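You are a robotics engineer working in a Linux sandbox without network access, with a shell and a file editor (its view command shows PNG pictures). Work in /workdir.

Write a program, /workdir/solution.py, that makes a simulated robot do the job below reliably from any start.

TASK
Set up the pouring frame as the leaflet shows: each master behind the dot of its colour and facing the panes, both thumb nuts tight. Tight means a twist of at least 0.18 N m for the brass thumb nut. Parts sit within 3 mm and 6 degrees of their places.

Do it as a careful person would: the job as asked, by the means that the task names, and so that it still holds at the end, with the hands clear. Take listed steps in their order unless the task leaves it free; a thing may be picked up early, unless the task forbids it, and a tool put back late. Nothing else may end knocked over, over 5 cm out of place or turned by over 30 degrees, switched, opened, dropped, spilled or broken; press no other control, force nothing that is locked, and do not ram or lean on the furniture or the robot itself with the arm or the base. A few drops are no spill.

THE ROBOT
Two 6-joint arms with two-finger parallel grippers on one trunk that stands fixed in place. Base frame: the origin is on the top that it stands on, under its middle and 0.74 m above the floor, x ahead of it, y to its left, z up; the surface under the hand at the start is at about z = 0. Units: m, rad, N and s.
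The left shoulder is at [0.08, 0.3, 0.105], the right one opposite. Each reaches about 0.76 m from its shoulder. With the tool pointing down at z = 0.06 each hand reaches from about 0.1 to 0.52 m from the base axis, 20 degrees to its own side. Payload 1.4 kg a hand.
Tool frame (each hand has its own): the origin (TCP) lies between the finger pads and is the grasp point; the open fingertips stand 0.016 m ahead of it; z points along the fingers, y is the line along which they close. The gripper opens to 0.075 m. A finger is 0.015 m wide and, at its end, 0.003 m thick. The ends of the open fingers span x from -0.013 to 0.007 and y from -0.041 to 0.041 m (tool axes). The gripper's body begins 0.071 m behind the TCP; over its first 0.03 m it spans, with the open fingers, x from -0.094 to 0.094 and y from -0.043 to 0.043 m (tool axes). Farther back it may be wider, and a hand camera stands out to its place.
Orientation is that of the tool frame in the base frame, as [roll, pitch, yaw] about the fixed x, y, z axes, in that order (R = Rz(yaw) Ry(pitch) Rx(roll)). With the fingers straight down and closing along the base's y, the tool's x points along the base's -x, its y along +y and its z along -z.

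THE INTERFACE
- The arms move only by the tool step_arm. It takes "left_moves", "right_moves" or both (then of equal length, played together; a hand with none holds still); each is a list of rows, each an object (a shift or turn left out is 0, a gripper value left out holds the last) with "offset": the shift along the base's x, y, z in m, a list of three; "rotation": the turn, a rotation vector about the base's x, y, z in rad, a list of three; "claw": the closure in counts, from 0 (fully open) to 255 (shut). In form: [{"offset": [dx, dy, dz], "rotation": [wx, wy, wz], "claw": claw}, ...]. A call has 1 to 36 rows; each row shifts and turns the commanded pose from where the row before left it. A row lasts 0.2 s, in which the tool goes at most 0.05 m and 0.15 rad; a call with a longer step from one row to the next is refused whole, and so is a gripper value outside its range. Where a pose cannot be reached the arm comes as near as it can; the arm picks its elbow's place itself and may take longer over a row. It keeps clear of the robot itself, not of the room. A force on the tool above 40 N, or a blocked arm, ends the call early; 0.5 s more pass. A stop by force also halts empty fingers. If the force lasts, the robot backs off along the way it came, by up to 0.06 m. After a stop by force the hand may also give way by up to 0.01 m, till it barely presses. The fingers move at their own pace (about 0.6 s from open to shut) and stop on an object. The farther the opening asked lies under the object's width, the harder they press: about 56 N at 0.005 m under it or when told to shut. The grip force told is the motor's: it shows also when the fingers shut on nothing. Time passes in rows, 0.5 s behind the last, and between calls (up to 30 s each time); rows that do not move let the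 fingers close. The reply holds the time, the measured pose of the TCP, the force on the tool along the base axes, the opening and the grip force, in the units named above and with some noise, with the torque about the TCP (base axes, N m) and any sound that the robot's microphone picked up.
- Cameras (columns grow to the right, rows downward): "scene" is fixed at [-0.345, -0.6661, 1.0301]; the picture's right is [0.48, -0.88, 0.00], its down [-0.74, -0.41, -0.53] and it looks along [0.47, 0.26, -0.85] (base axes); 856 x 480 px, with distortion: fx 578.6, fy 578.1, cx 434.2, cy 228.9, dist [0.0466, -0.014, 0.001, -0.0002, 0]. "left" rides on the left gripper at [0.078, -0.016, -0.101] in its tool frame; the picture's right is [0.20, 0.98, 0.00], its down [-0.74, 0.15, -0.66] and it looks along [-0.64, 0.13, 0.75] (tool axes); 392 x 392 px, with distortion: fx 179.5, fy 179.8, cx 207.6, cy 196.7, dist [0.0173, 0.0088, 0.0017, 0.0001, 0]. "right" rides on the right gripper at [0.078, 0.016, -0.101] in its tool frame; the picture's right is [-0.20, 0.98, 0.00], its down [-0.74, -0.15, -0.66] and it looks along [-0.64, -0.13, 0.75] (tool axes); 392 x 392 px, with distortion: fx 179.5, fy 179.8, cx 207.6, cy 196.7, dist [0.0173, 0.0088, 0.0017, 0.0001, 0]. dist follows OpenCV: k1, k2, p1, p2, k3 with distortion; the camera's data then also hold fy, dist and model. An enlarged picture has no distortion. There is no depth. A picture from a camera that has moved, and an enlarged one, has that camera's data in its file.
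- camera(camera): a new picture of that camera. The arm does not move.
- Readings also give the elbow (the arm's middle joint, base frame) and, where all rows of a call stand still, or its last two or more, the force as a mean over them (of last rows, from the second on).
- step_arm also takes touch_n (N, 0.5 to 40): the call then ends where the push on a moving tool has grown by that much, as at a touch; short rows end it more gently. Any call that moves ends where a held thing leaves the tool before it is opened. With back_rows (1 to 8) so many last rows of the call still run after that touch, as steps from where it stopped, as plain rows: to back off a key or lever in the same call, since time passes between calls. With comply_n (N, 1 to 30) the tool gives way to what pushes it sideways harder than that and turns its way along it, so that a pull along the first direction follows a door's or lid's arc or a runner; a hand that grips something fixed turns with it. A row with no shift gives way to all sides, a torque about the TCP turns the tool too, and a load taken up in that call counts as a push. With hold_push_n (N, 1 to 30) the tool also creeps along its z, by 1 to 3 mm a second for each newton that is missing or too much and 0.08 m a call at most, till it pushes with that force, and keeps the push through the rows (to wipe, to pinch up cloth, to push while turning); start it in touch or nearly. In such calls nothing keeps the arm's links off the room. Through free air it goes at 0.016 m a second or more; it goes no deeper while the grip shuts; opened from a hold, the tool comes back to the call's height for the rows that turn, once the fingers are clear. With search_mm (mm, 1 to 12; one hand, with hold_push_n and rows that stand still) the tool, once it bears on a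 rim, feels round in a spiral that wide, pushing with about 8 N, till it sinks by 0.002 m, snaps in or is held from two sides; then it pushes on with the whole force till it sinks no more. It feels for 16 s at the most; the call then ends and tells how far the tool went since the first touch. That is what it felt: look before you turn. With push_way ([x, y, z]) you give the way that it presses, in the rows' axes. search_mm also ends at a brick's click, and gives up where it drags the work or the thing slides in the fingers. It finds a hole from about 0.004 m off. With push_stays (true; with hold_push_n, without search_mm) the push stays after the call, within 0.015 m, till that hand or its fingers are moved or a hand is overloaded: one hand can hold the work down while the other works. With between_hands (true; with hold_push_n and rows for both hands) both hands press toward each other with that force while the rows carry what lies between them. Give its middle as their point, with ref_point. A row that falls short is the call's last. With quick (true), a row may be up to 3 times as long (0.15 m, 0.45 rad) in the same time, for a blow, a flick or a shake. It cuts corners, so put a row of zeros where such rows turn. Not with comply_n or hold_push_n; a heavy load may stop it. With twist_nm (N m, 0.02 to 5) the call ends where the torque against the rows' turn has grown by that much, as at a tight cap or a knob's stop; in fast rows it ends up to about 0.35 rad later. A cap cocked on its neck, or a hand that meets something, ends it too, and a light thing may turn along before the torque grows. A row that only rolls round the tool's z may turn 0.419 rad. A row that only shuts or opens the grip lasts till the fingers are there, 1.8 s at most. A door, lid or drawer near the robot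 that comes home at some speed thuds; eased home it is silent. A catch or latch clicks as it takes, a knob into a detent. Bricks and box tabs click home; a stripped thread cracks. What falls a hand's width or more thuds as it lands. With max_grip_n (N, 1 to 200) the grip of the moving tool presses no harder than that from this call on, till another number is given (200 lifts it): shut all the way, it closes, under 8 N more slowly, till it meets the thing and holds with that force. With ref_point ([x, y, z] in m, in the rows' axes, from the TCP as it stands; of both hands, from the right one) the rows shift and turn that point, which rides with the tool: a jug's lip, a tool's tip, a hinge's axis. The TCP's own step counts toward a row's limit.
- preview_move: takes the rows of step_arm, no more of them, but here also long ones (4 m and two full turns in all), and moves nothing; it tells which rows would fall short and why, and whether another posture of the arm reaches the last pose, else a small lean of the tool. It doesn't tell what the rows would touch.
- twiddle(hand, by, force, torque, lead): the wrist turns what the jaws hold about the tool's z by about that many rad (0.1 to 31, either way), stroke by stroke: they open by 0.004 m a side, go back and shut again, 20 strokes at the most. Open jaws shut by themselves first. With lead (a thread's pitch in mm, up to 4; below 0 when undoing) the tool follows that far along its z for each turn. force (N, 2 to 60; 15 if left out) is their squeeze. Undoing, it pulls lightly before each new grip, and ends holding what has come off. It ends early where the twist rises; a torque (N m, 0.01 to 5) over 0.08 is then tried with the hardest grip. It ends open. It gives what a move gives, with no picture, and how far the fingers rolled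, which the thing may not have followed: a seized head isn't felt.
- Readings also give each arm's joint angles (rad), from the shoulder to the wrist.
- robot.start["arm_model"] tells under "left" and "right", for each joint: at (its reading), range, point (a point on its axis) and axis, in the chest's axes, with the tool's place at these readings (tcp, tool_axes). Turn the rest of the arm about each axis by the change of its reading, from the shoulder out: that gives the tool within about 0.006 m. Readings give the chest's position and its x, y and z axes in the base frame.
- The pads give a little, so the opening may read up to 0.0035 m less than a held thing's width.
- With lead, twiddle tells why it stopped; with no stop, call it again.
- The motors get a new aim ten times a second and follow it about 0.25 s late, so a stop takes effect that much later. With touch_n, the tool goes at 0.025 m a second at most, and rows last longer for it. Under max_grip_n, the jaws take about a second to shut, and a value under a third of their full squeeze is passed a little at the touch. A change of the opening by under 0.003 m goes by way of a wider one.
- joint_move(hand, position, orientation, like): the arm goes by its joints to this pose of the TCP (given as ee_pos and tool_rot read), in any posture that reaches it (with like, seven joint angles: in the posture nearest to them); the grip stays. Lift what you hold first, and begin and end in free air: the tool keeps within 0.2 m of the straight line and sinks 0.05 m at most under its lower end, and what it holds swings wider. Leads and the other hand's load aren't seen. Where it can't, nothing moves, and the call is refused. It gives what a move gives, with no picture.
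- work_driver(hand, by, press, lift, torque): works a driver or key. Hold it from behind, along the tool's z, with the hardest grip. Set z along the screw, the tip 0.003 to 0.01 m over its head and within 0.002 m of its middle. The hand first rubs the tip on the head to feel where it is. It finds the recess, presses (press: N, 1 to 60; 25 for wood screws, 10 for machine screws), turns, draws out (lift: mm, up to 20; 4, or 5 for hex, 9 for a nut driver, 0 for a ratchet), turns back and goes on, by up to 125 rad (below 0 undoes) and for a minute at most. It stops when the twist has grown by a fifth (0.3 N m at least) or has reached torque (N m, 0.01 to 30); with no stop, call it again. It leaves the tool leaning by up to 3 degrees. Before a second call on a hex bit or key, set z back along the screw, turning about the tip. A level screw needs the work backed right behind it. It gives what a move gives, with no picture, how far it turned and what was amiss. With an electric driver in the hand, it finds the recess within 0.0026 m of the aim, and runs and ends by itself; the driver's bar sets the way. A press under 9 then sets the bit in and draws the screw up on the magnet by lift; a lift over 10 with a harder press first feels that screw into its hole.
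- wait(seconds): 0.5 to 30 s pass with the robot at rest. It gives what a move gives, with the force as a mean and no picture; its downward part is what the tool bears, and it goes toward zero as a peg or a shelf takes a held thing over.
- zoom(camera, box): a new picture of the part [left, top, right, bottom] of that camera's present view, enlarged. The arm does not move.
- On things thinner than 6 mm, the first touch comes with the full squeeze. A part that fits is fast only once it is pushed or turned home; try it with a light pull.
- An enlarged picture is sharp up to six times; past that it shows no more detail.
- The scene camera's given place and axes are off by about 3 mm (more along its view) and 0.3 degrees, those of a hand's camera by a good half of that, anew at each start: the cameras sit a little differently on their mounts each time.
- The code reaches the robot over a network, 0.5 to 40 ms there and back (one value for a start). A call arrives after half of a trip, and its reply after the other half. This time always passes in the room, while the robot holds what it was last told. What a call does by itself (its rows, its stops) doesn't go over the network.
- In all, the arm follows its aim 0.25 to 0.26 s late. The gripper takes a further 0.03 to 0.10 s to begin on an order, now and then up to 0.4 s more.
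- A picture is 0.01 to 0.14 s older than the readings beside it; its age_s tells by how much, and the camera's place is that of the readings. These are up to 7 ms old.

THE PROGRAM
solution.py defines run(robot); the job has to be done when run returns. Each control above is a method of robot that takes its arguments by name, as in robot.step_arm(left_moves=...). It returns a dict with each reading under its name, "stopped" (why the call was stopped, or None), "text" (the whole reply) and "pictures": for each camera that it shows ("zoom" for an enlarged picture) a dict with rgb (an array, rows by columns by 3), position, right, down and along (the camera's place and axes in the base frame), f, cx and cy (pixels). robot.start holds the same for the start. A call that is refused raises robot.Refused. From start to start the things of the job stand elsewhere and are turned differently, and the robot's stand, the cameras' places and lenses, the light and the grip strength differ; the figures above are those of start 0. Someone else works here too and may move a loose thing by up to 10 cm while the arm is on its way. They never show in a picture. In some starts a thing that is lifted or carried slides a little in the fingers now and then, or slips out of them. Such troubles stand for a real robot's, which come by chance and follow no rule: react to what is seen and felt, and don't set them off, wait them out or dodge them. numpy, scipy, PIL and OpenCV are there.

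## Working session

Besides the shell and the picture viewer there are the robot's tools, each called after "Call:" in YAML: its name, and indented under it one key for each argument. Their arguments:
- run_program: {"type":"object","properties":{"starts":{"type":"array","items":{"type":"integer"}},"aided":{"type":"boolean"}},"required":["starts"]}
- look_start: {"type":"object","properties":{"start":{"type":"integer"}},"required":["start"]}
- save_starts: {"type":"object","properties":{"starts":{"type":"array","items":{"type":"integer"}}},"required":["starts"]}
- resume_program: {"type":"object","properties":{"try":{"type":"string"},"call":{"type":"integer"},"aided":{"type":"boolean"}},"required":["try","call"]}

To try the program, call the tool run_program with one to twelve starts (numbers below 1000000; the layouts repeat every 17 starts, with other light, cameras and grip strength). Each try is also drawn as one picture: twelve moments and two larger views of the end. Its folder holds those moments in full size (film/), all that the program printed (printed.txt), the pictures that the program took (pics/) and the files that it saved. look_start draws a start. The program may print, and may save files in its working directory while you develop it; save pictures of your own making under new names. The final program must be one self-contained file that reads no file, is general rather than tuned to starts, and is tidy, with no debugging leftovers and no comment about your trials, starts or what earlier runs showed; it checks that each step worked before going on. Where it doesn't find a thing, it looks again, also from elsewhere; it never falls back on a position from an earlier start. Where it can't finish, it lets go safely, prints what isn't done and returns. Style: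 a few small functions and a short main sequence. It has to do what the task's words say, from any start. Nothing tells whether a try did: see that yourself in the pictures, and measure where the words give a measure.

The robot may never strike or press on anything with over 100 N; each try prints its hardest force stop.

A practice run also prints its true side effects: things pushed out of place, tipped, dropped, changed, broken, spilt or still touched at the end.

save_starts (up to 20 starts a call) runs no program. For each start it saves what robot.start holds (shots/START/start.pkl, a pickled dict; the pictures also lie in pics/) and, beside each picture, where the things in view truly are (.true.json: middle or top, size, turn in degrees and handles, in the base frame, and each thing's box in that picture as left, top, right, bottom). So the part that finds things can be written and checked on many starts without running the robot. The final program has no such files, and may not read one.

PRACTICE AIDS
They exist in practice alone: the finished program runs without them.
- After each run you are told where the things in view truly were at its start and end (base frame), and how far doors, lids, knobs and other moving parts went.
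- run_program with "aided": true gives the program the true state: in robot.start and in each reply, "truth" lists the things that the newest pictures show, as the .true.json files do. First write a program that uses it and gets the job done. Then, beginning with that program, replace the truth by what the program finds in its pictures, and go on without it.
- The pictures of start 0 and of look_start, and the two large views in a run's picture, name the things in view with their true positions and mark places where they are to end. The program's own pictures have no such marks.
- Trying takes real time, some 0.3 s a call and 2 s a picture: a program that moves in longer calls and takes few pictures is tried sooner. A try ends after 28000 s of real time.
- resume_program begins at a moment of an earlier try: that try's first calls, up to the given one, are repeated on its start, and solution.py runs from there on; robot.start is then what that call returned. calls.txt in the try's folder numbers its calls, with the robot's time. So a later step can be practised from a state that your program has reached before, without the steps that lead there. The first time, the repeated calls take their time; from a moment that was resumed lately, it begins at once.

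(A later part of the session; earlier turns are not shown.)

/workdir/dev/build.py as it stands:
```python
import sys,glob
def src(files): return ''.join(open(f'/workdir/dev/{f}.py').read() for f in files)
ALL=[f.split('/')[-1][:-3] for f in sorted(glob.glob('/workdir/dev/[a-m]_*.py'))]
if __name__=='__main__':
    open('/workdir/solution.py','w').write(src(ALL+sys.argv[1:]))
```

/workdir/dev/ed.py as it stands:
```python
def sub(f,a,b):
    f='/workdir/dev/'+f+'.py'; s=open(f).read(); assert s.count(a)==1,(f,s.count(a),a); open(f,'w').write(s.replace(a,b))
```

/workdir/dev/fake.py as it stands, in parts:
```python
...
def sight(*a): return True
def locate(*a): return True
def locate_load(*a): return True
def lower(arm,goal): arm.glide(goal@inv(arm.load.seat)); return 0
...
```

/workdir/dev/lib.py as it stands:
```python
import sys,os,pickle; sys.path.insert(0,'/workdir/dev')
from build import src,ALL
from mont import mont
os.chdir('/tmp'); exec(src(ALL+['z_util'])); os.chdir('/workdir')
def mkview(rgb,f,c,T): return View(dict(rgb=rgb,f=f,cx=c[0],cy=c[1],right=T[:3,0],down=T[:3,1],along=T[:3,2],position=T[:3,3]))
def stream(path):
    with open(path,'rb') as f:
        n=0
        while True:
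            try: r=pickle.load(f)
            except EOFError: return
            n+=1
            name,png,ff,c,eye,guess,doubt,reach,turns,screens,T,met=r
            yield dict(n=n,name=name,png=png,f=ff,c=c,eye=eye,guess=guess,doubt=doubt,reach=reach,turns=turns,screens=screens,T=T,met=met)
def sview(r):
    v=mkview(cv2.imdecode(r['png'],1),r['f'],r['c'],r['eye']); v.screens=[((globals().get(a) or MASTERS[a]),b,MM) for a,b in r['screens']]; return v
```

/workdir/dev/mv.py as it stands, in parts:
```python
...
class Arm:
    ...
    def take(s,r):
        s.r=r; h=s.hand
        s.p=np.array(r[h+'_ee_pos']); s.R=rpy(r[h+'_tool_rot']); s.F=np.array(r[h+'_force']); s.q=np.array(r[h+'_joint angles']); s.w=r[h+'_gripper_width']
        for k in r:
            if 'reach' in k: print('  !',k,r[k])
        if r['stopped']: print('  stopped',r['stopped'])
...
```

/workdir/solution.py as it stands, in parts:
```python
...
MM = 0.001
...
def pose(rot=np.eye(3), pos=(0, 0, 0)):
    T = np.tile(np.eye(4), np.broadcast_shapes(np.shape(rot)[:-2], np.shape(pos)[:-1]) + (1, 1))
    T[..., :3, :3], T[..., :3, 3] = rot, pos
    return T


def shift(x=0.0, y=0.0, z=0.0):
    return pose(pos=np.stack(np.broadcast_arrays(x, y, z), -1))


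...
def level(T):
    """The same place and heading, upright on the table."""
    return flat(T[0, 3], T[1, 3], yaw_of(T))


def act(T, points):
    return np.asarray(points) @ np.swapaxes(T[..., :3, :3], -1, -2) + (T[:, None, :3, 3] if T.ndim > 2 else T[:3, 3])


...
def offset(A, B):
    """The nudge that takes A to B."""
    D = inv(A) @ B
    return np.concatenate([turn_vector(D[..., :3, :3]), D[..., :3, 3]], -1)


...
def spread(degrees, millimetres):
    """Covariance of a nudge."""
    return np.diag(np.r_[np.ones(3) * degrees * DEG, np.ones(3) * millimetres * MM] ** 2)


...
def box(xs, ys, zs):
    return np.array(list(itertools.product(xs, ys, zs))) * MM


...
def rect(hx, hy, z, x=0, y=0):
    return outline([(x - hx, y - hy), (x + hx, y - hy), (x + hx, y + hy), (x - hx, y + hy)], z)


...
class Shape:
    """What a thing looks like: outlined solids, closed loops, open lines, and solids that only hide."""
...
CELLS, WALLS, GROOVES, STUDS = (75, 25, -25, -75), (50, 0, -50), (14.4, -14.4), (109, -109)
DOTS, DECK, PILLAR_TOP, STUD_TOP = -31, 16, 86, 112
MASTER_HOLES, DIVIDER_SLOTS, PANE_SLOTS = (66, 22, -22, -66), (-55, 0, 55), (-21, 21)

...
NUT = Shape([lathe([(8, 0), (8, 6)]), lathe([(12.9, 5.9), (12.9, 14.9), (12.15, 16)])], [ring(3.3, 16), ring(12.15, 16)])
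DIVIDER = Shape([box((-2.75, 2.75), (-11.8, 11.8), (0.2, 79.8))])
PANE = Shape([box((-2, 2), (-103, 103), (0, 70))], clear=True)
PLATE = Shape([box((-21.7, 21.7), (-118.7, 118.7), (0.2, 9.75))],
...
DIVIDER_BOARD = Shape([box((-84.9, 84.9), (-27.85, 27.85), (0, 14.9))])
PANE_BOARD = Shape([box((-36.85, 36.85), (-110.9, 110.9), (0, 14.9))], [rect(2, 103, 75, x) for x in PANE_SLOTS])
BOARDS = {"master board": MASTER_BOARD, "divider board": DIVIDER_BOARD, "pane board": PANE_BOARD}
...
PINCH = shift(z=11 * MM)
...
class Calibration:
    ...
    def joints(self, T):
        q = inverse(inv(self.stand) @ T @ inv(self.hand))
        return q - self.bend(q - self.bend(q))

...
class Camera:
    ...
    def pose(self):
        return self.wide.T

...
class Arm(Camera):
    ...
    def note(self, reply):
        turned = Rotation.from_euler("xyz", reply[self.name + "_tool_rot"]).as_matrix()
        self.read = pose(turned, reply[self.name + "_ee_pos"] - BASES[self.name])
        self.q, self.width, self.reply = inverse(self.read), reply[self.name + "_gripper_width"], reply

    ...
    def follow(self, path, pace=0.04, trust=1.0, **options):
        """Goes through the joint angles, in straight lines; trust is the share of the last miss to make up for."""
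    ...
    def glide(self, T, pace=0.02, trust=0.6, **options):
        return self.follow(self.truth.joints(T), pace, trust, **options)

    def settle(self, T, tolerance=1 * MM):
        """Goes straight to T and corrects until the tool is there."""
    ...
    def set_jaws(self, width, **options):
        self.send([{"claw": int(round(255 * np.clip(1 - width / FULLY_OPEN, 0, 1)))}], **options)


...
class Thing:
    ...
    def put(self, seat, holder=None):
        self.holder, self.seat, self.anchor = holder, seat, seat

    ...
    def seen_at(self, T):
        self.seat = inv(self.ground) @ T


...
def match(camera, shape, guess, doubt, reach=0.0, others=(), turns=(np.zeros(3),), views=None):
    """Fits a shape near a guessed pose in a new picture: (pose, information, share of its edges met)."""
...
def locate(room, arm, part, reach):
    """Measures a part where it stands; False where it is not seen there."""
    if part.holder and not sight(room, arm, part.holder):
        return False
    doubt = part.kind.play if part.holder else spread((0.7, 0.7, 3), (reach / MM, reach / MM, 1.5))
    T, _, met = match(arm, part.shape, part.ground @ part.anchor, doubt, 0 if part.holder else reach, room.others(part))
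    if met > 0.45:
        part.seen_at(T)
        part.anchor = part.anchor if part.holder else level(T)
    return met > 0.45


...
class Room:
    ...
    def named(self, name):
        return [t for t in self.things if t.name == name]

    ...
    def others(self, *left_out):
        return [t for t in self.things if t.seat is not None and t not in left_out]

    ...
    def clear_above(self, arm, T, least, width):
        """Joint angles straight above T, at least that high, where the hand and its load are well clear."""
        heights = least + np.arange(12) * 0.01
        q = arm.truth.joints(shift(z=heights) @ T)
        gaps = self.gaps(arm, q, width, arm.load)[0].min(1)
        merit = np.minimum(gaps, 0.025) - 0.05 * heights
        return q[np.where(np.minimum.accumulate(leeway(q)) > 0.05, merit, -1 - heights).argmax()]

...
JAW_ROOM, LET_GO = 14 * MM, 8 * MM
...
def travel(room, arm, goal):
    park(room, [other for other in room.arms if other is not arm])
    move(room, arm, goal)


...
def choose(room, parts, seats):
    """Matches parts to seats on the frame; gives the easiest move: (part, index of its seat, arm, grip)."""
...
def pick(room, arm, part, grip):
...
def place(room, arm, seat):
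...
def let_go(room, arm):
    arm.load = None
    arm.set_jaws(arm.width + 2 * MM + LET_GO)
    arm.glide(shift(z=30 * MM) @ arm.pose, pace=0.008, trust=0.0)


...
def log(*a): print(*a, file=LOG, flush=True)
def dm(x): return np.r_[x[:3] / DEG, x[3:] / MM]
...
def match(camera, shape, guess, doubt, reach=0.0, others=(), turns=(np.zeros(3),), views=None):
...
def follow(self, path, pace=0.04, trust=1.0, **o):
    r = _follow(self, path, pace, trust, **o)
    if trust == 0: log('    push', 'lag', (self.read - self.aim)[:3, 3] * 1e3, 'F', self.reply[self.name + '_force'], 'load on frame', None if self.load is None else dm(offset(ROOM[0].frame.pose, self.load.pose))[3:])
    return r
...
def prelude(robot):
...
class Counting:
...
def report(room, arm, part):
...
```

View /workdir/dev/v/a.jpg

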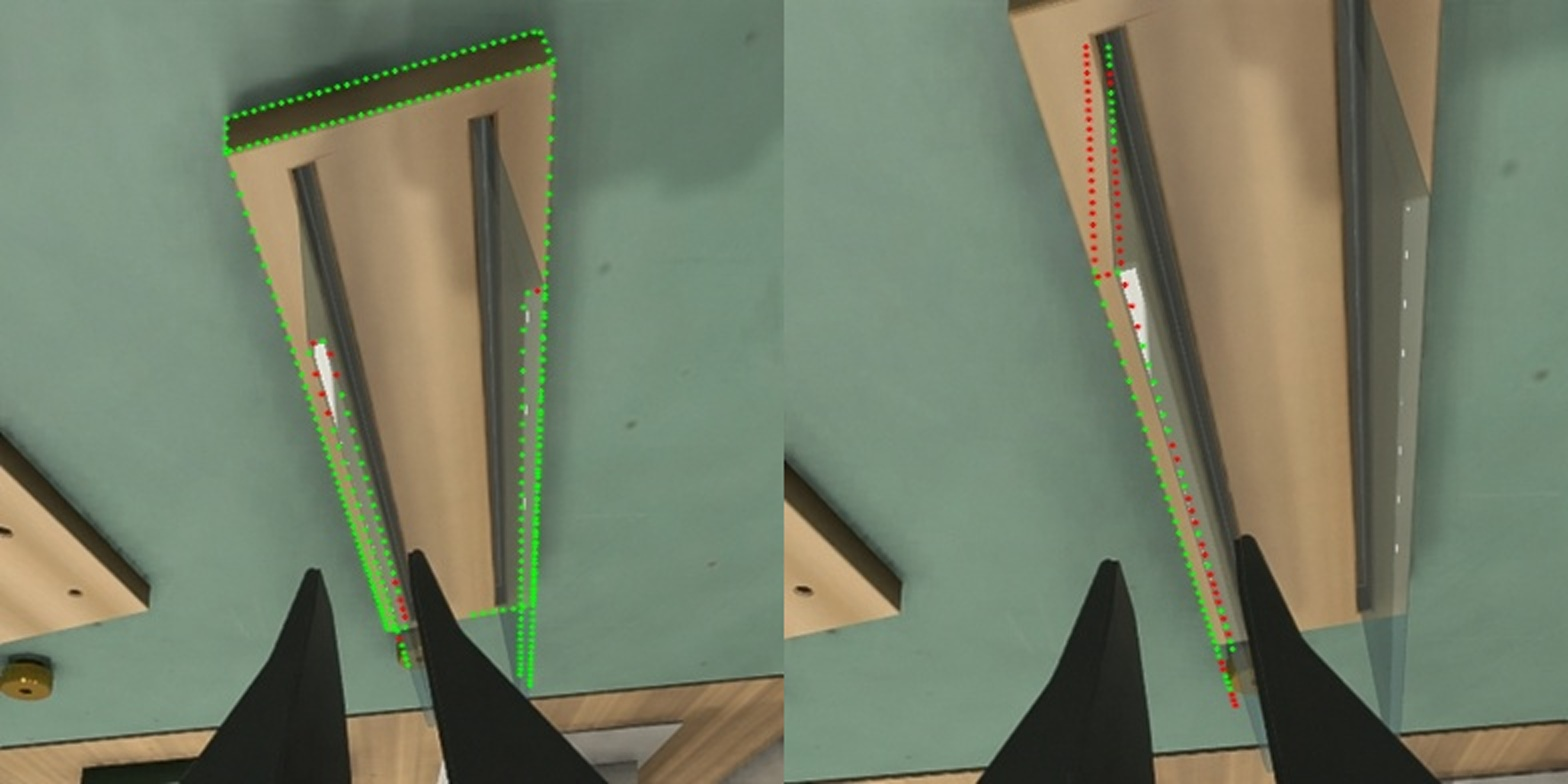

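```bash
cd /workdir; python3 - <<'E'
import sys; sys.path.insert(0,'dev')
from ed import sub
sub('c_shapes','PANE_SLOTS = (66, 22, -22, -66), (-55, 0, 55), (-21, 21)','PANE_SLOTS = (66, 22, -22, -66), (-55, 0, 55), (-20.8, 20.8)')
sub('c_shapes','[rect(2, 103, 75, x) for x in PANE_SLOTS]','[rect(1.75, 102.8, 74.8, x) for x in PANE_SLOTS]')
sub('c_shapes','PANE = Shape([box((-2, 2), (-103, 103), (0, 70))]','PANE = Shape([box((-1.8, 1.8), (-102.8, 102.8), (0.2, 69.8))]')
sub('f_sight','''    T, _, met = match(arm, part.shape, part.ground @ part.anchor, doubt, 0 if part.holder else reach, room.others(part))
    if met > 0.45:
        part.seen_at(T)
        part.anchor = part.anchor if part.holder else level(T)
    return met > 0.45''','''    T, _, met = match(arm, part.shape, part.ground @ part.anchor, doubt, 0 if part.holder else reach, room.others(part))
    if met > 0.55:
        part.seen_at(T)
        part.anchor = part.anchor if part.holder else level(T)
    return met > 0.55 or part.holder is not None''')
E
cat > dev/x5.py <<'E'

def nut_truth(arm):
    tr = [t for t in arm.robot.zoom(camera=arm.name, box=[0, 0, 392, 392]).get('truth', []) if 'thumb nut' in t['name'] and t['centre'][2] > .05 and norm(np.array(t['centre']) - arm.pose[:3, 3]) < .08]
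    return [(t['centre'], t['yaw'], t['tilt']) for t in tr]
def sweep(room, nut, T, arms, ways):
    best = (0,)
    for arm, (tool, width, cost) in itertools.product(arms, ways):
        costs = room.costs(arm, T @ nut.kind.turns[::-1] @ tool, 0.02, width + LET_GO, nut)
        for k, n in itertools.product(range(24), range(3, 14)):
            worst = np.take(costs, range(k, k + n), mode='wrap').max()
            merit = n / (1 + 0.3 * worst + 3 * cost)
            if merit > best[0]: best = (merit, arm, np.take(nut.kind.turns[::-1], range(k, k + n), 0, mode='wrap'), tool)
    return best[1:]
def nut_test(room, nut, arm, seat, use_twiddle):
    frame = room.frame
    _, turns, _ = sweep(room, nut, frame.pose @ seat, [arm], [(inv(nut.seat), .026, 0)])
    log('sweep', len(turns))
    goal = seat @ turns[0]
    travel(room, arm, room.clear_above(arm, frame.pose @ goal @ inv(nut.seat), .016 + 0.02, arm.width))
    for height in (8 * MM, 3 * MM):
        sight(room, arm, frame); locate_load(room, arm)
        arm.settle(shift(z=.016 + height) @ frame.pose @ goal @ inv(nut.seat), 0.7 * MM)
    left = lower(arm, frame.pose @ goal)
    log('LEFT', left * 1e3, nut_truth(arm))
    tool = inv(nut.seat)
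    def stroke(turns, tool, left):
        z0 = arm.pose[2, 3]
        ok = arm.follow(arm.truth.joints(shift(z=left - 5 * MM) @ frame.pose @ seat @ turns[1:] @ tool), pace=0.04, trust=0.0, twist_nm=0.25)
        log('stroke', ok, 'dz %.1f' % ((arm.pose[2, 3] - z0) * 1e3), 'tq', arm.reply[arm.name + '_torque'], 'rest', dm(offset(frame.pose @ seat @ turns[-1] @ tool, arm.pose))[:3], nut_truth(arm), 't', arm.reply['time_s'])
        return ok
    stroke(turns, tool, left)
    nut.put(shift(z=left) @ seat, frame); let_go(room, arm); log('released', nut_truth(arm))
    arm, turns, tool = sweep(room, nut, frame.pose @ seat, room.arms, nut.kind.grips)
    log('sweep', arm.name, len(turns), 'lean %.0f' % np.degrees(np.arccos(-tool[2, 2])))
    arm.set_jaws(.026 + .012)
    travel(room, arm, room.clear_above(arm, nut.pose @ turns[0] @ tool, .03, arm.width))
    sight(room, arm, frame)
    if use_twiddle and tool[2, 2] < -.999:
        arm.settle(nut.pose @ turns[len(turns) // 2] @ tool)
        for k in range(5):
            arm.note(arm.robot.twiddle(hand=arm.name, by=31, force=20, torque=0.25, lead=1.0)); arm.aim = arm.read
            log('twiddle', arm.reply['time_s'], {k: v for k, v in arm.reply.items() if not any(x in k for x in ('left_', 'right_', 'chest', 'text', 'pictures', 'truth'))}, nut_truth(arm), arm.pose[:3, 3])
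            if 'tight' in arm.reply['text'] or 'rose' in arm.reply['text']: break
    else:
        for k in range(40):
            T, _, met = match(arm, NUT, nut.pose, spread(1, (.7, .7, 3)), 0.0, room.others(nut))
            left = (inv(frame.pose @ seat) @ T)[2, 3]; nut.put(shift(z=left) @ seat, frame)
            arm.settle(nut.pose @ turns[0] @ tool); arm.set_jaws(0)
            ok = stroke(turns, tool, left)
            arm.set_jaws(.026 + .012)
            if not ok: break
            arm.follow(arm.truth.joints(nut.pose @ turns[::-1] @ tool), trust=0.0)
    arm.glide(shift(z=30 * MM) @ arm.pose, pace=0.008, trust=0.0)

def run(robot):
    room = prelude(Counting(robot))
    steps = [('pane', [shift(x * MM, 0, .016) for x in GROOVES]), ('plate', [shift(z=.086)]), ('nut', [shift(0, y * MM, .096) for y in STUDS])]
    for name, seats in steps:
        parts = room.named(name)
        while parts and seats:
            part, j, arm, grip = choose(room, parts, seats)
            log('==', name, part.pose[:3, 3], j, arm.name, 'lean %.0f w %.0f' % (np.degrees(np.arccos(-grip[0][2, 2])), grip[1] * 1e3), act(grip[0], PINCH[:3, 3]) * 1e3, 't', arm.reply['time_s'])
            pick(room, arm, part, grip); parts.remove(part)
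            if name == 'nut': nut_test(room, part, arm, seats.pop(j), not parts); continue
            try: place(room, arm, seats.pop(j))
            finally: report(room, arm, part)
            let_go(room, arm)
            locate(room, arm, part, 5 * MM); log('  seat', dm(offset(part.anchor, part.seat))); report(room, arm, part)
E
python3 dev/build.py z_util y_aid x5; python3 -m py_compile solution.py && (python3 dev/fake.py 2 6 9 10 2>&1 | cut -c1-400)
```

```text
2 for L0/16 L14/16 L14/16 L29/16 sil gol L7/9 [frame 8 @0/56] cop tea R15/6 div L15/6 L7/6 L7/6 pan R29/4 L15/4 pla L15/44 nut R22/26 L29/26 [baseR 4 @96/98] [baseR 5 @0/67] 14s 1564 rows
6 for L7/16 R7/16 L14/16 R29/16 sil R29/11 gol R15/9 cop R15/22 tea R7/6 div L15/6 L7/6 L7/6 pan R22/4 R15/4 pla L15/44 nut R15/26 16s 1614 rows
9 for L7/16 R7/16 R14/16 R14/16 sil R29/11 gol R15/9 cop R7/22 tea R0/6 div R15/6 R15/6 L15/6 pan R22/4 R22/4 pla R22/44 nut R15/26 14s 1503 rows
10 for L14/16 L29/16 R29/16 R29/16 [back 24] [back 23] sil L7/11 [frame 2 @0/139] [baseR 7 @2/52] gol L7/9 cop L15/10 [baseR 7 @43/46] [baseR 7 @6/50] tea L29/6 div L15/6 L7/6 L0/6 pan L15/4 R29/4 pla L7/44 nut R29/26 15s 1626 rows
```

Call:
run_program:
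  starts: [2,6,9,10,12]
  aided: true

```text
start 2: the program crashed; ended at 314 s after 176 calls; force stops 0; side effects: none; picture: runs/015_start2/film.png
truly, at the start (base frame, m): pouring frame middle [0.339, 0.187, 0.056], turned -90.0 degrees; brass sprue former middle [0.109, 0.024, 0.011], turned -154.0 degrees; brass sprue former middle [0.259, 0.034, 0.011], turned 39.0 degrees; gold band master middle [0.316, -0.029, 0.025], turned -90.0 degrees; brass sprue former middle [0.314, 0.03, 0.011], turned 122.0 degrees; brass sprue former middle [0.078, -0.093, 0.011], turned -65.0 degrees; teal heart master middle [0.316, -0.073, 0.025], turned -90.0 degrees; aluminium divider middle [0.3, 0.391, 0.044], turned 4.0 degrees; aluminium divider middle [0.355, 0.395, 0.044], turned 4.0 degrees; aluminium divider middle [0.41, 0.399, 0.044], turned 4.0 degrees; clear pane middle [0.404, -0.101, 0.04], turned -72.0 degrees; clear pane middle [0.444, -0.088, 0.04], turned -72.0 degrees; blue top plate middle [0.46, 0.182, 0.005], turned -90.0 degrees; brass thumb nut middle [0.386, -0.25, 0.008], turned -51.0 degrees; brass thumb nut middle [0.2, -0.166, 0.008], turned -74.0 degrees; divider board middle [0.355, 0.395, 0.008], turned -86.0 degrees
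truly, at the end (base frame, m): pouring frame middle [0.339, 0.187, 0.056], turned -90.0 degrees; brass sprue former middle [0.109, 0.024, 0.011], turned -154.0 degrees; silver signet master middle [0.316, -0.117, 0.026], turned -90.0 degrees; gold band master middle [0.316, -0.029, 0.025], turned -90.0 degrees; copper stone master middle [0.316, -0.161, 0.029], turned -90.0 degrees; brass sprue former middle [0.078, -0.093, 0.011], turned -65.0 degrees; teal heart master middle [0.316, -0.073, 0.025], turned -90.0 degrees; aluminium divider middle [0.3, 0.391, 0.044], turned 4.0 degrees; aluminium divider middle [0.355, 0.395, 0.044], turned 4.0 degrees; aluminium divider middle [0.41, 0.399, 0.044], turned 4.0 degrees; clear pane middle [0.325, 0.188, 0.051], turned -90.0 degrees; clear pane middle [0.444, -0.088, 0.04], turned -72.0 degrees; blue top plate middle [0.46, 0.182, 0.005], turned -90.0 degrees; brass thumb nut middle [0.386, -0.25, 0.008], turned -51.0 degrees; brass thumb nut middle [0.2, -0.166, 0.008], turned -74.0 degrees; master board middle [0.292, -0.095, 0.007], turned -90.0 degrees
Traceback (most recent call last):
  File "solution.py", line 1326, in run
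    part, j, arm, grip = choose(room, parts, seats)
                         ~~~~~~^^^^^^^^^^^^^^^^^^^^
  File "solution.py", line 886, in choose
    raise Trouble("no grip serves")
<run_path>.Trouble: no grip serves

start 6: the program crashed; ended at 325 s after 167 calls; force stops 0; side effects: none; picture: runs/015_start6/film.png
truly, at the start (base frame, m): pouring frame middle [0.312, 0.089, 0.056], turned -87.0 degrees; brass sprue former middle [0.14, -0.232, 0.011], turned -148.0 degrees; silver signet master middle [0.333, -0.224, 0.026], turned -88.0 degrees; brass sprue former middle [0.395, 0.052, 0.011], turned 115.0 degrees; gold band master middle [0.329, -0.136, 0.025], turned -88.0 degrees; brass sprue former middle [0.207, -0.063, 0.011], turned -109.0 degrees; copper stone master middle [0.335, -0.268, 0.029], turned -88.0 degrees; brass sprue former middle [0.12, -0.137, 0.011], turned -31.0 degrees; teal heart master middle [0.331, -0.18, 0.025], turned -88.0 degrees; aluminium divider middle [0.279, 0.283, 0.044], turned 5.0 degrees; aluminium divider middle [0.334, 0.288, 0.044], turned 5.0 degrees; aluminium divider middle [0.388, 0.293, 0.044], turned 5.0 degrees; clear pane middle [0.428, -0.221, 0.04], turned -85.0 degrees; clear pane middle [0.469, -0.218, 0.04], turned -85.0 degrees; blue top plate middle [0.447, 0.07, 0.005], turned -90.0 degrees; brass thumb nut middle [0.269, -0.33, 0.008], turned -117.0 degrees
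truly, at the end (base frame, m): pouring frame middle [0.312, 0.089, 0.056], turned -87.0 degrees; brass sprue former middle [0.14, -0.232, 0.011], turned -148.0 degrees; brass sprue former middle [0.395, 0.052, 0.011], turned 115.0 degrees; brass sprue former middle [0.207, -0.063, 0.011], turned -109.0 degrees; copper stone master middle [0.335, -0.268, 0.029], turned -88.0 degrees; brass sprue former middle [0.12, -0.137, 0.011], turned -31.0 degrees; aluminium divider middle [0.279, 0.283, 0.044], turned 5.0 degrees; aluminium divider middle [0.334, 0.288, 0.044], turned 5.0 degrees; aluminium divider middle [0.388, 0.293, 0.044], turned 5.0 degrees; clear pane middle [0.298, 0.089, 0.051], turned -87.0 degrees; clear pane middle [0.469, -0.218, 0.04], turned -85.0 degrees; blue top plate middle [0.447, 0.07, 0.005], turned -90.0 degrees; brass thumb nut middle [0.332, -0.375, 0.008], turned -99.0 degrees; master board middle [0.308, -0.203, 0.007], turned -88.0 degrees; divider board middle [0.334, 0.288, 0.008], turned -85.0 degrees; pane board middle [0.449, -0.219, 0.008], turned -85.0 degrees
Traceback (most recent call last):
  File "solution.py", line 1326, in run
    part, j, arm, grip = choose(room, parts, seats)
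                         ~~~~~~^^^^^^^^^^^^^^^^^^^^
  File "solution.py", line 886, in choose
    raise Trouble("no grip serves")
<run_path>.Trouble: no grip serves

start 9: the program ran to its end; ended at 1090 s after 638 calls; force stops 0; side effects: none; picture: runs/015_start9/film.png
truly, at the start (base frame, m): pouring frame middle [0.354, -0.017, 0.056], turned -87.0 degrees; brass sprue former middle [0.271, -0.129, 0.011], turned -107.0 degrees; silver signet master middle [0.247, -0.337, 0.026], turned -77.0 degrees; brass sprue former middle [0.454, -0.124, 0.011], turned 8.0 degrees; gold band master middle [0.228, -0.251, 0.025], turned -77.0 degrees; brass sprue former middle [0.383, -0.523, 0.011], turned -169.0 degrees; copper stone master middle [0.256, -0.38, 0.029], turned -77.0 degrees; brass sprue former middle [0.211, -0.07, 0.011], turned -159.0 degrees; teal heart master middle [0.237, -0.294, 0.025], turned -77.0 degrees; aluminium divider middle [0.149, 0.131, 0.044], turned -32.0 degrees; aluminium divider middle [0.195, 0.102, 0.044], turned -32.0 degrees; aluminium divider middle [0.242, 0.073, 0.044], turned -32.0 degrees; clear pane middle [0.391, -0.322, 0.04], turned -80.0 degrees; clear pane middle [0.432, -0.315, 0.04], turned -80.0 degrees; blue top plate middle [0.47, 0.038, 0.005], turned -95.0 degrees; brass thumb nut middle [0.196, -0.462, 0.008], turned -117.0 degrees
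truly, at the end (base frame, m): pouring frame middle [0.353, -0.017, 0.056], turned -87.0 degrees; brass sprue former middle [0.271, -0.129, 0.011], turned -107.0 degrees; silver signet master middle [0.247, -0.337, 0.026], turned -77.0 degrees; gold band master middle [0.228, -0.251, 0.025], turned -77.0 degrees; brass sprue former middle [0.383, -0.523, 0.011], turned -169.0 degrees; copper stone master middle [0.256, -0.38, 0.029], turned -77.0 degrees; brass sprue former middle [0.211, -0.07, 0.011], turned -159.0 degrees; teal heart master middle [0.237, -0.294, 0.025], turned -77.0 degrees; aluminium divider middle [0.149, 0.131, 0.044], turned -32.0 degrees; aluminium divider middle [0.195, 0.102, 0.044], turned -32.0 degrees; aluminium divider middle [0.242, 0.073, 0.044], turned -32.0 degrees; clear pane middle [0.339, -0.016, 0.051], turned 93.0 degrees; clear pane middle [0.368, -0.015, 0.051], turned 93.0 degrees; blue top plate middle [0.353, -0.017, 0.091], turned -87.0 degrees; brass thumb nut middle [0.359, -0.126, 0.104], turned 62.0 degrees; brass thumb nut middle [0.348, 0.092, 0.104], turned 52.0 degrees

start 10: the program crashed; ended at 865 s after 542 calls; force stops 0; side effects: none; picture: runs/015_start10/film.png
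truly, at the start (base frame, m): pouring frame middle [0.36, 0.189, 0.056], turned -90.0 degrees; brass sprue former middle [0.463, 0.089, 0.011], turned 168.0 degrees; silver signet master middle [0.191, -0.078, 0.026], turned -71.0 degrees; brass sprue former middle [0.508, -0.16, 0.011], turned -169.0 degrees; gold band master middle [0.163, 0.005, 0.025], turned -71.0 degrees; brass sprue former middle [0.24, -0.23, 0.011], turned -56.0 degrees; copper stone master middle [0.206, -0.12, 0.029], turned -71.0 degrees; brass sprue former middle [0.552, -0.251, 0.011], turned -162.0 degrees; teal heart master middle [0.177, -0.037, 0.025], turned -71.0 degrees; aluminium divider middle [0.203, 0.408, 0.044], turned -15.0 degrees; aluminium divider middle [0.256, 0.394, 0.044], turned -15.0 degrees; aluminium divider middle [0.309, 0.379, 0.044], turned -15.0 degrees; clear pane middle [0.382, -0.088, 0.04], turned -86.0 degrees; clear pane middle [0.424, -0.085, 0.04], turned -86.0 degrees; blue top plate middle [0.477, 0.271, 0.005], turned 82.0 degrees; brass thumb nut middle [0.138, -0.225, 0.008], turned -57.0 degrees
truly, at the end (base frame, m): pouring frame middle [0.36, 0.189, 0.056], turned -90.0 degrees; brass sprue former middle [0.463, 0.089, 0.011], turned 168.0 degrees; silver signet master middle [0.191, -0.078, 0.026], turned -71.0 degrees; brass sprue former middle [0.508, -0.16, 0.011], turned -169.0 degrees; gold band master middle [0.163, 0.005, 0.025], turned -71.0 degrees; brass sprue former middle [0.24, -0.23, 0.011], turned -56.0 degrees; copper stone master middle [0.206, -0.12, 0.029], turned -71.0 degrees; brass sprue former middle [0.552, -0.251, 0.011], turned -162.0 degrees; teal heart master middle [0.177, -0.037, 0.025], turned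 -71.0 degrees; aluminium divider middle [0.203, 0.408, 0.044], turned -15.0 degrees; aluminium divider middle [0.256, 0.394, 0.044], turned -15.0 degrees; aluminium divider middle [0.309, 0.379, 0.044], turned -15.0 degrees; clear pane middle [0.374, 0.189, 0.051], turned -90.0 degrees; clear pane middle [0.346, 0.189, 0.051], turned -90.0 degrees; blue top plate middle [0.36, 0.19, 0.091], turned -90.0 degrees; brass thumb nut middle [0.138, -0.225, 0.008], turned -57.0 degrees
Traceback (most recent call last):
  File "solution.py", line 1326, in run
    part, j, arm, grip = choose(room, parts, seats)
                         ~~~~~~^^^^^^^^^^^^^^^^^^^^
  File "solution.py", line 886, in choose
    raise Trouble("no grip serves")
<run_path>.Trouble: no grip serves

start 12: the program crashed; ended at 802 s after 489 calls; force stops 0; side effects: none; picture: runs/015_start12/film.png
truly, at the start (base frame, m): pouring frame middle [0.36, 0.134, 0.056], turned -89.0 degrees; brass sprue former middle [0.499, 0.138, 0.011], turned 51.0 degrees; silver signet master middle [0.316, -0.167, 0.026], turned -90.0 degrees; brass sprue former middle [0.262, 0.109, 0.011], turned 18.0 degrees; gold band master middle [0.316, -0.079, 0.025], turned -90.0 degrees; brass sprue former middle [0.284, 0.006, 0.011], turned 105.0 degrees; copper stone master middle [0.316, -0.211, 0.029], turned -90.0 degrees; brass sprue former middle [0.203, -0.073, 0.011], turned 42.0 degrees; teal heart master middle [0.316, -0.123, 0.025], turned -90.0 degrees; aluminium divider middle [0.165, 0.235, 0.044], turned -32.0 degrees; aluminium divider middle [0.212, 0.206, 0.044], turned -32.0 degrees; aluminium divider middle [0.258, 0.177, 0.044], turned -32.0 degrees; clear pane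 middle [0.402, -0.191, 0.04], turned -101.0 degrees; clear pane middle [0.443, -0.199, 0.04], turned -101.0 degrees; blue top plate middle [0.447, 0.12, 0.005], turned -90.0 degrees; brass thumb nut middle [0.139, -0.192, 0.008], turned -87.0 degrees
truly, at the end (base frame, m): pouring frame middle [0.36, 0.134, 0.056], turned -89.0 degrees; brass sprue former middle [0.499, 0.138, 0.011], turned 51.0 degrees; silver signet master middle [0.316, -0.167, 0.026], turned -90.0 degrees; gold band master middle [0.316, -0.079, 0.025], turned -90.0 degrees; brass sprue former middle [0.284, 0.006, 0.011], turned 105.0 degrees; copper stone master middle [0.316, -0.211, 0.029], turned -90.0 degrees; brass sprue former middle [0.203, -0.073, 0.011], turned 42.0 degrees; teal heart master middle [0.316, -0.123, 0.025], turned -90.0 degrees; clear pane middle [0.345, 0.132, 0.051], turned -90.0 degrees; clear pane middle [0.374, 0.133, 0.051], turned -89.0 degrees; blue top plate middle [0.36, 0.133, 0.091], turned -90.0 degrees; brass thumb nut middle [0.139, -0.192, 0.008], turned -87.0 degrees; brass thumb nut middle [0.361, 0.025, 0.104], turned -53.0 degrees; master board middle [0.292, -0.145, 0.007], turned -90.0 degrees; pane board middle [0.422, -0.195, 0.008], turned -101.0 degrees; divider board middle [0.212, 0.206, 0.008], turned -122.0 degrees
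Traceback (most recent call last):
  File "solution.py", line 1326, in run
    part, j, arm, grip = choose(room, parts, seats)
                         ~~~~~~^^^^^^^^^^^^^^^^^^^^
  File "solution.py", line 886, in choose
    raise Trouble("no grip serves")
<run_path>.Trouble: no grip serves
```

```bash
cd /workdir; grep -n "LEFT\|stroke\|sweep\|released\|twiddle\|STOP" runs/015_start9/log.txt | cut -c1-330 | awk 'NR<9 || NR>30' | head -50
```

```text
216:sweep 11
230:LEFT 4.829050443634089 [([0.359, -0.126, 0.11], 84.0, 0)]
232:stroke True dz -0.6 tq [-0.01, 0.08, 0.08] rest [-0.07 -0.04 -0.43] [([0.359, -0.126, 0.11], -65.0, 0)] t 501.2
235:released [([0.359, -0.126, 0.11], -65.0, 0)]
236:sweep right 13 lean 8
243:stroke True dz -0.6 tq [-0.19, 0.23, 0.07] rest [-0.51 -0.41 -0.77] [([0.359, -0.126, 0.109], 115.0, 0)] t 527.8
250:stroke True dz -0.6 tq [-0.08, 0.1, 0.0] rest [-0.09 -0.92 -0.62] [([0.359, -0.126, 0.109], -65.0, 0)] t 549.1
257:stroke True dz -1.0 tq [-0.06, -0.05, 0.09] rest [-0.55 -0.65 -1.05] [([0.359, -0.126, 0.108], 115.0, 0)] t 572.5
411:stroke True dz -0.6 tq [-0.18, 0.04, -0.02] rest [-0.68 -0.55 -0.86] [] t 1004.3
418:stroke True dz -0.4 tq [0.16, 0.23, 0.07] rest [-0.85 -0.53 -0.34] [] t 1027.9
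425:stroke True dz -0.7 tq [-0.26, -0.05, 0.08] rest [-0.64 -0.61 -1.03] [] t 1048.5
432:stroke True dz -0.7 tq [0.04, 0.28, 0.02] rest [-0.5  -0.6  -0.75] [] t 1069.2
438:  STOP stopped in row 28 (left hand): the torque grew by the amount asked; the commanded pose is now the measured one []  [0.0785, -0.2428, 0.3568]
444:stroke False dz -0.6 tq [-0.05, -0.11, -0.06] rest [ -6.46  -1.02 -47.1 ] [] t 1087.8
```

```bash
cd /workdir; grep  "LEFT\|stroke\|sweep\|released\|twiddle\|STOP" runs/015_start9/log.txt | cut -c1-150 | sed -n '8,30p';  grep  "LEFT\|stroke\|sweep\|released\|twiddle\|STOP" runs/015_start12/log.txt | cut -c1-150 | sed -n '1,4p;15,30p'; sed -n '217,256p' runs/015_start9/log.txt | cut -c1-150
```

```text
stroke True dz -1.0 tq [-0.06, -0.05, 0.09] rest [-0.55 -0.65 -1.05] [([0.359, -0.126, 0.108], 115.0, 0)] t 572.5
stroke True dz -0.4 tq [-0.11, -0.08, 0.04] rest [-0.57 -0.72 -1.16] [([0.359, -0.126, 0.108], -66.0, 0)] t 593.1
stroke True dz -0.6 tq [-0.09, 0.13, 0.05] rest [-0.53 -0.36 -0.94] [([0.359, -0.126, 0.107], 114.0, 0)] t 613.1
stroke True dz -1.1 tq [-0.18, 0.08, 0.05] rest [-0.82 -0.54 -0.94] [([0.359, -0.126, 0.107], -67.0, 0)] t 633.0
stroke True dz -0.7 tq [-0.14, -0.02, 0.05] rest [-0.7  -0.65 -0.88] [([0.359, -0.126, 0.106], 112.0, 0)] t 656.5
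stroke True dz -0.7 tq [-0.04, -0.13, 0.07] rest [-0.05 -0.27 -1.16] [([0.359, -0.126, 0.106], -67.0, 0)] t 680.0
stroke True dz -0.6 tq [-0.1, -0.12, 0.05] rest [-0.81 -0.37 -0.84] [([0.359, -0.126, 0.105], 112.0, 0)] t 700.6
stroke True dz -1.1 tq [0.13, -0.25, 0.05] rest [-0.22 -0.47 -0.76] [([0.359, -0.126, 0.105], -69.0, 0)] t 722.9
stroke True dz -0.7 tq [0.09, -0.21, 0.09] rest [-0.19 -0.61 -1.32] [([0.359, -0.126, 0.104], 112.0, 0)] t 744.3
  STOP stopped in row 13 (right hand): the torque grew by the amount asked; the commanded pose is now the measured one [] 0.1527, -0.2389, 0.3541]
stroke False dz -0.1 tq [-0.03, 0.11, -0.01] rest [ -16.77   -0.64 -129.7 ] [([0.359, -0.126, 0.104], 62.0, 0)] t 763.1
sweep 5
LEFT 5.037787435149113 []
stroke True dz -0.4 tq [-0.1, -0.05, 0.06] rest [-0.26 -0.75 -0.57] [] t 823.8
released []
sweep left 13 lean 8
stroke True dz -0.6 tq [-0.02, 0.13, 0.07] rest [-0.26 -0.26 -0.76] [] t 861.4
stroke True dz -0.8 tq [0.14, 0.27, 0.05] rest [-0.47 -0.53 -0.47] [] t 881.3
stroke True dz -0.8 tq [-0.04, 0.1, 0.03] rest [-0.5  -0.65 -0.74] [] t 901.4
stroke True dz -0.8 tq [0.01, 0.04, 0.11] rest [-0.49 -0.76 -0.57] [] t 921.5
stroke True dz -0.8 tq [-0.06, 0.07, 0.08] rest [-0.22 -0.25 -0.37] [] t 943.1
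stroke True dz -0.7 tq [0.14, 0.18, 0.05] rest [-0.48 -0.44 -1.09] [] t 963.0
stroke True dz -0.9 tq [0.03, 0.19, 0.06] rest [-0.91 -0.71 -0.84] [] t 984.4
sweep 9
LEFT 5.326840454562512 []
stroke True dz -0.5 tq [-0.09, -0.02, 0.08] rest [-0.59 -0.42 -0.68] [] t 503.1
released []
stroke True dz -0.9 tq [-0.19, -0.28, 0.03] rest [-0.29 -0.26 -0.4 ] [] t 676.0
stroke True dz -0.5 tq [-0.03, 0.06, 0.05] rest [-1.16 -0.76 -0.8 ] [] t 691.7
stroke True dz -0.4 tq [-0.01, 0.05, -0.01] rest [-0.25 -0.09 -0.46] [] t 709.8
stroke True dz -0.7 tq [0.18, 0.45, 0.03] rest [-0.96 -0.59 -0.31] [] t 726.3
stroke True dz -0.7 tq [0.22, 0.46, 0.05] rest [-0.96 -0.82 -0.53] [] t 740.5
stroke True dz -1.0 tq [-0.1, -0.08, 0.04] rest [-0.61 -0.54 -0.14] [] t 755.0
stroke True dz -1.0 tq [-0.14, -0.19, 0.04] rest [-0.64 -1.11 -0.41] [] t 771.9
stroke True dz -1.1 tq [-0.16, -0.28, 0.06] rest [-0.84 -0.82 -0.52] [] t 787.1
  STOP stopped in row 8 (left hand): the torque grew by the amount asked; the commanded pose is now the measured one [] 0.078, -0.2432, 0.3589]
stroke False dz -0.1 tq [0.3, -0.06, -0.06] rest [-25.01  -0.88 -90.86] [] t 800.0
   #115 right FRAME met 0.98 [ 0.04  0.3  -0.12 -1.88  0.01 -0.65] sd [0.17 0.22 0.64]
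   #116 right NUT met 0.91 [ 0.02 -0.01 -0.    0.08  0.15  0.25] sd [0.16 0.49 0.37]
  settle True t=477 miss [ 0.14 -0.14 -0.15  0.56  0.21  0.13]
   #117 right FRAME met 0.99 [ 0.2  -0.01  0.22 -0.51  0.48  1.04] sd [0.22 0.29 0.75]
   #118 right NUT met 0.90 [ 0.09 -0.26  0.04  0.16 -0.05  0.06] sd [0.17 0.49 0.38]
  settle True t=482 miss [ 0.07 -0.01 -0.23  0.08  0.13  0.93]
    push lag [-0.45  0.52  3.28] F [2.3, 1.5, 1.2] load on frame [  -0.45 -108.38  110.22]
    push lag [0.88 0.21 3.49] F [-0.1, 0.1, -0.9] load on frame [   0.91 -108.8   104.73]
    push lag [ 0.62 -0.8   5.28] F [0.4, 0.9, 4.3] load on frame [   0.56 -109.82  101.02]
    push lag [ 0.24 -0.3   8.9 ] F [1.8, 0.8, 5.7] load on frame [   0.24 -109.26  100.97]
    push lag [0.14 0.2  8.81] F [1.1, 0.1, 2.6] load on frame [   0.3  -108.68  100.97]
    push lag [0.04 0.3  8.81] F [-0.6, -0.4, 1.8] load on frame [   0.2  -108.57  100.97]
    push lag [0.24 0.   8.71] F [1.1, 1.1, 3.9] load on frame [   0.32 -108.89  100.84]
LEFT 4.829050443634089 [([0.359, -0.126, 0.11], 84.0, 0)]
    push lag [0.23 0.06 4.43] F [-1.1, -0.6, -1.0] load on frame [   0.22 -108.93  100.25]
stroke True dz -0.6 tq [-0.01, 0.08, 0.08] rest [-0.07 -0.04 -0.43] [([0.359, -0.126, 0.11], -65.0, 0)] t 501.2
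  set_jaws 34.4 -> 34.8 f=0
    push lag [-0.79 -0.67  3.09] F [-1.6, -0.6, -2.1] load on frame None
released [([0.359, -0.126, 0.11], -65.0, 0)]
sweep right 13 lean 8
  set_jaws 38.0 -> 37.5 f=0
   #119 right FRAME met 0.99 [ 0.02 -0.15  0.08 -0.1   0.37  1.09] sd [0.17 0.3  1.  ]
   #120 right NUT met 0.89 [-0.32 -0.06 -0.01 -0.17  0.28 -0.57] sd [0.17 0.33 0.39]
  settle True t=518 miss [-0.22 -0.14  0.07  0.09  0.1  -0.77]
  set_jaws 0.0 -> 24.7 f=55
    push lag [ 0.38 -0.13  3.59] F [1.9, 0.2, 5.0] load on frame None
stroke True dz -0.6 tq [-0.19, 0.23, 0.07] rest [-0.51 -0.41 -0.77] [([0.359, -0.126, 0.109], 115.0, 0)] t 527.8
  set_jaws 38.0 -> 38.7 f=0
    push lag [ 1.46  2.4  -2.23] F [-0.1, -0.2, -1.0] load on frame None
   #121 right NUT met 0.91 [-0.58 -0.31  0.08 -0.2  -0.19 -0.54] sd [0.17 0.33 0.32]
  settle True t=540 miss [-0.1  -0.03  0.07 -0.72 -0.5  -0.4 ]
  set_jaws 0.0 -> 24.4 f=55
    push lag [ 0.78 -1.43  4.14] F [0.6, -0.2, 1.1] load on frame None
stroke True dz -0.6 tq [-0.08, 0.1, 0.0] rest [-0.09 -0.92 -0.62] [([0.359, -0.126, 0.109], -65.0, 0)] t 549.1
  set_jaws 38.0 -> 38.3 f=0
    push lag [0.17 0.1  1.21] F [0.3, 0.7, 0.2] load on frame None
   #122 right NUT met 0.89 [-0.64 -0.18 -0.02 -0.18 -0.08 -0.09] sd [0.17 0.34 0.33]
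  settle True t=563 miss [ 0.17 -0.02 -0.05 -0.13 -0.41  1.05]
  set_jaws 0.0 -> 24.8 f=55
    push lag [ 0.19 -0.13  5.43] F [-0.4, 0.0, 3.2] load on frame None
```

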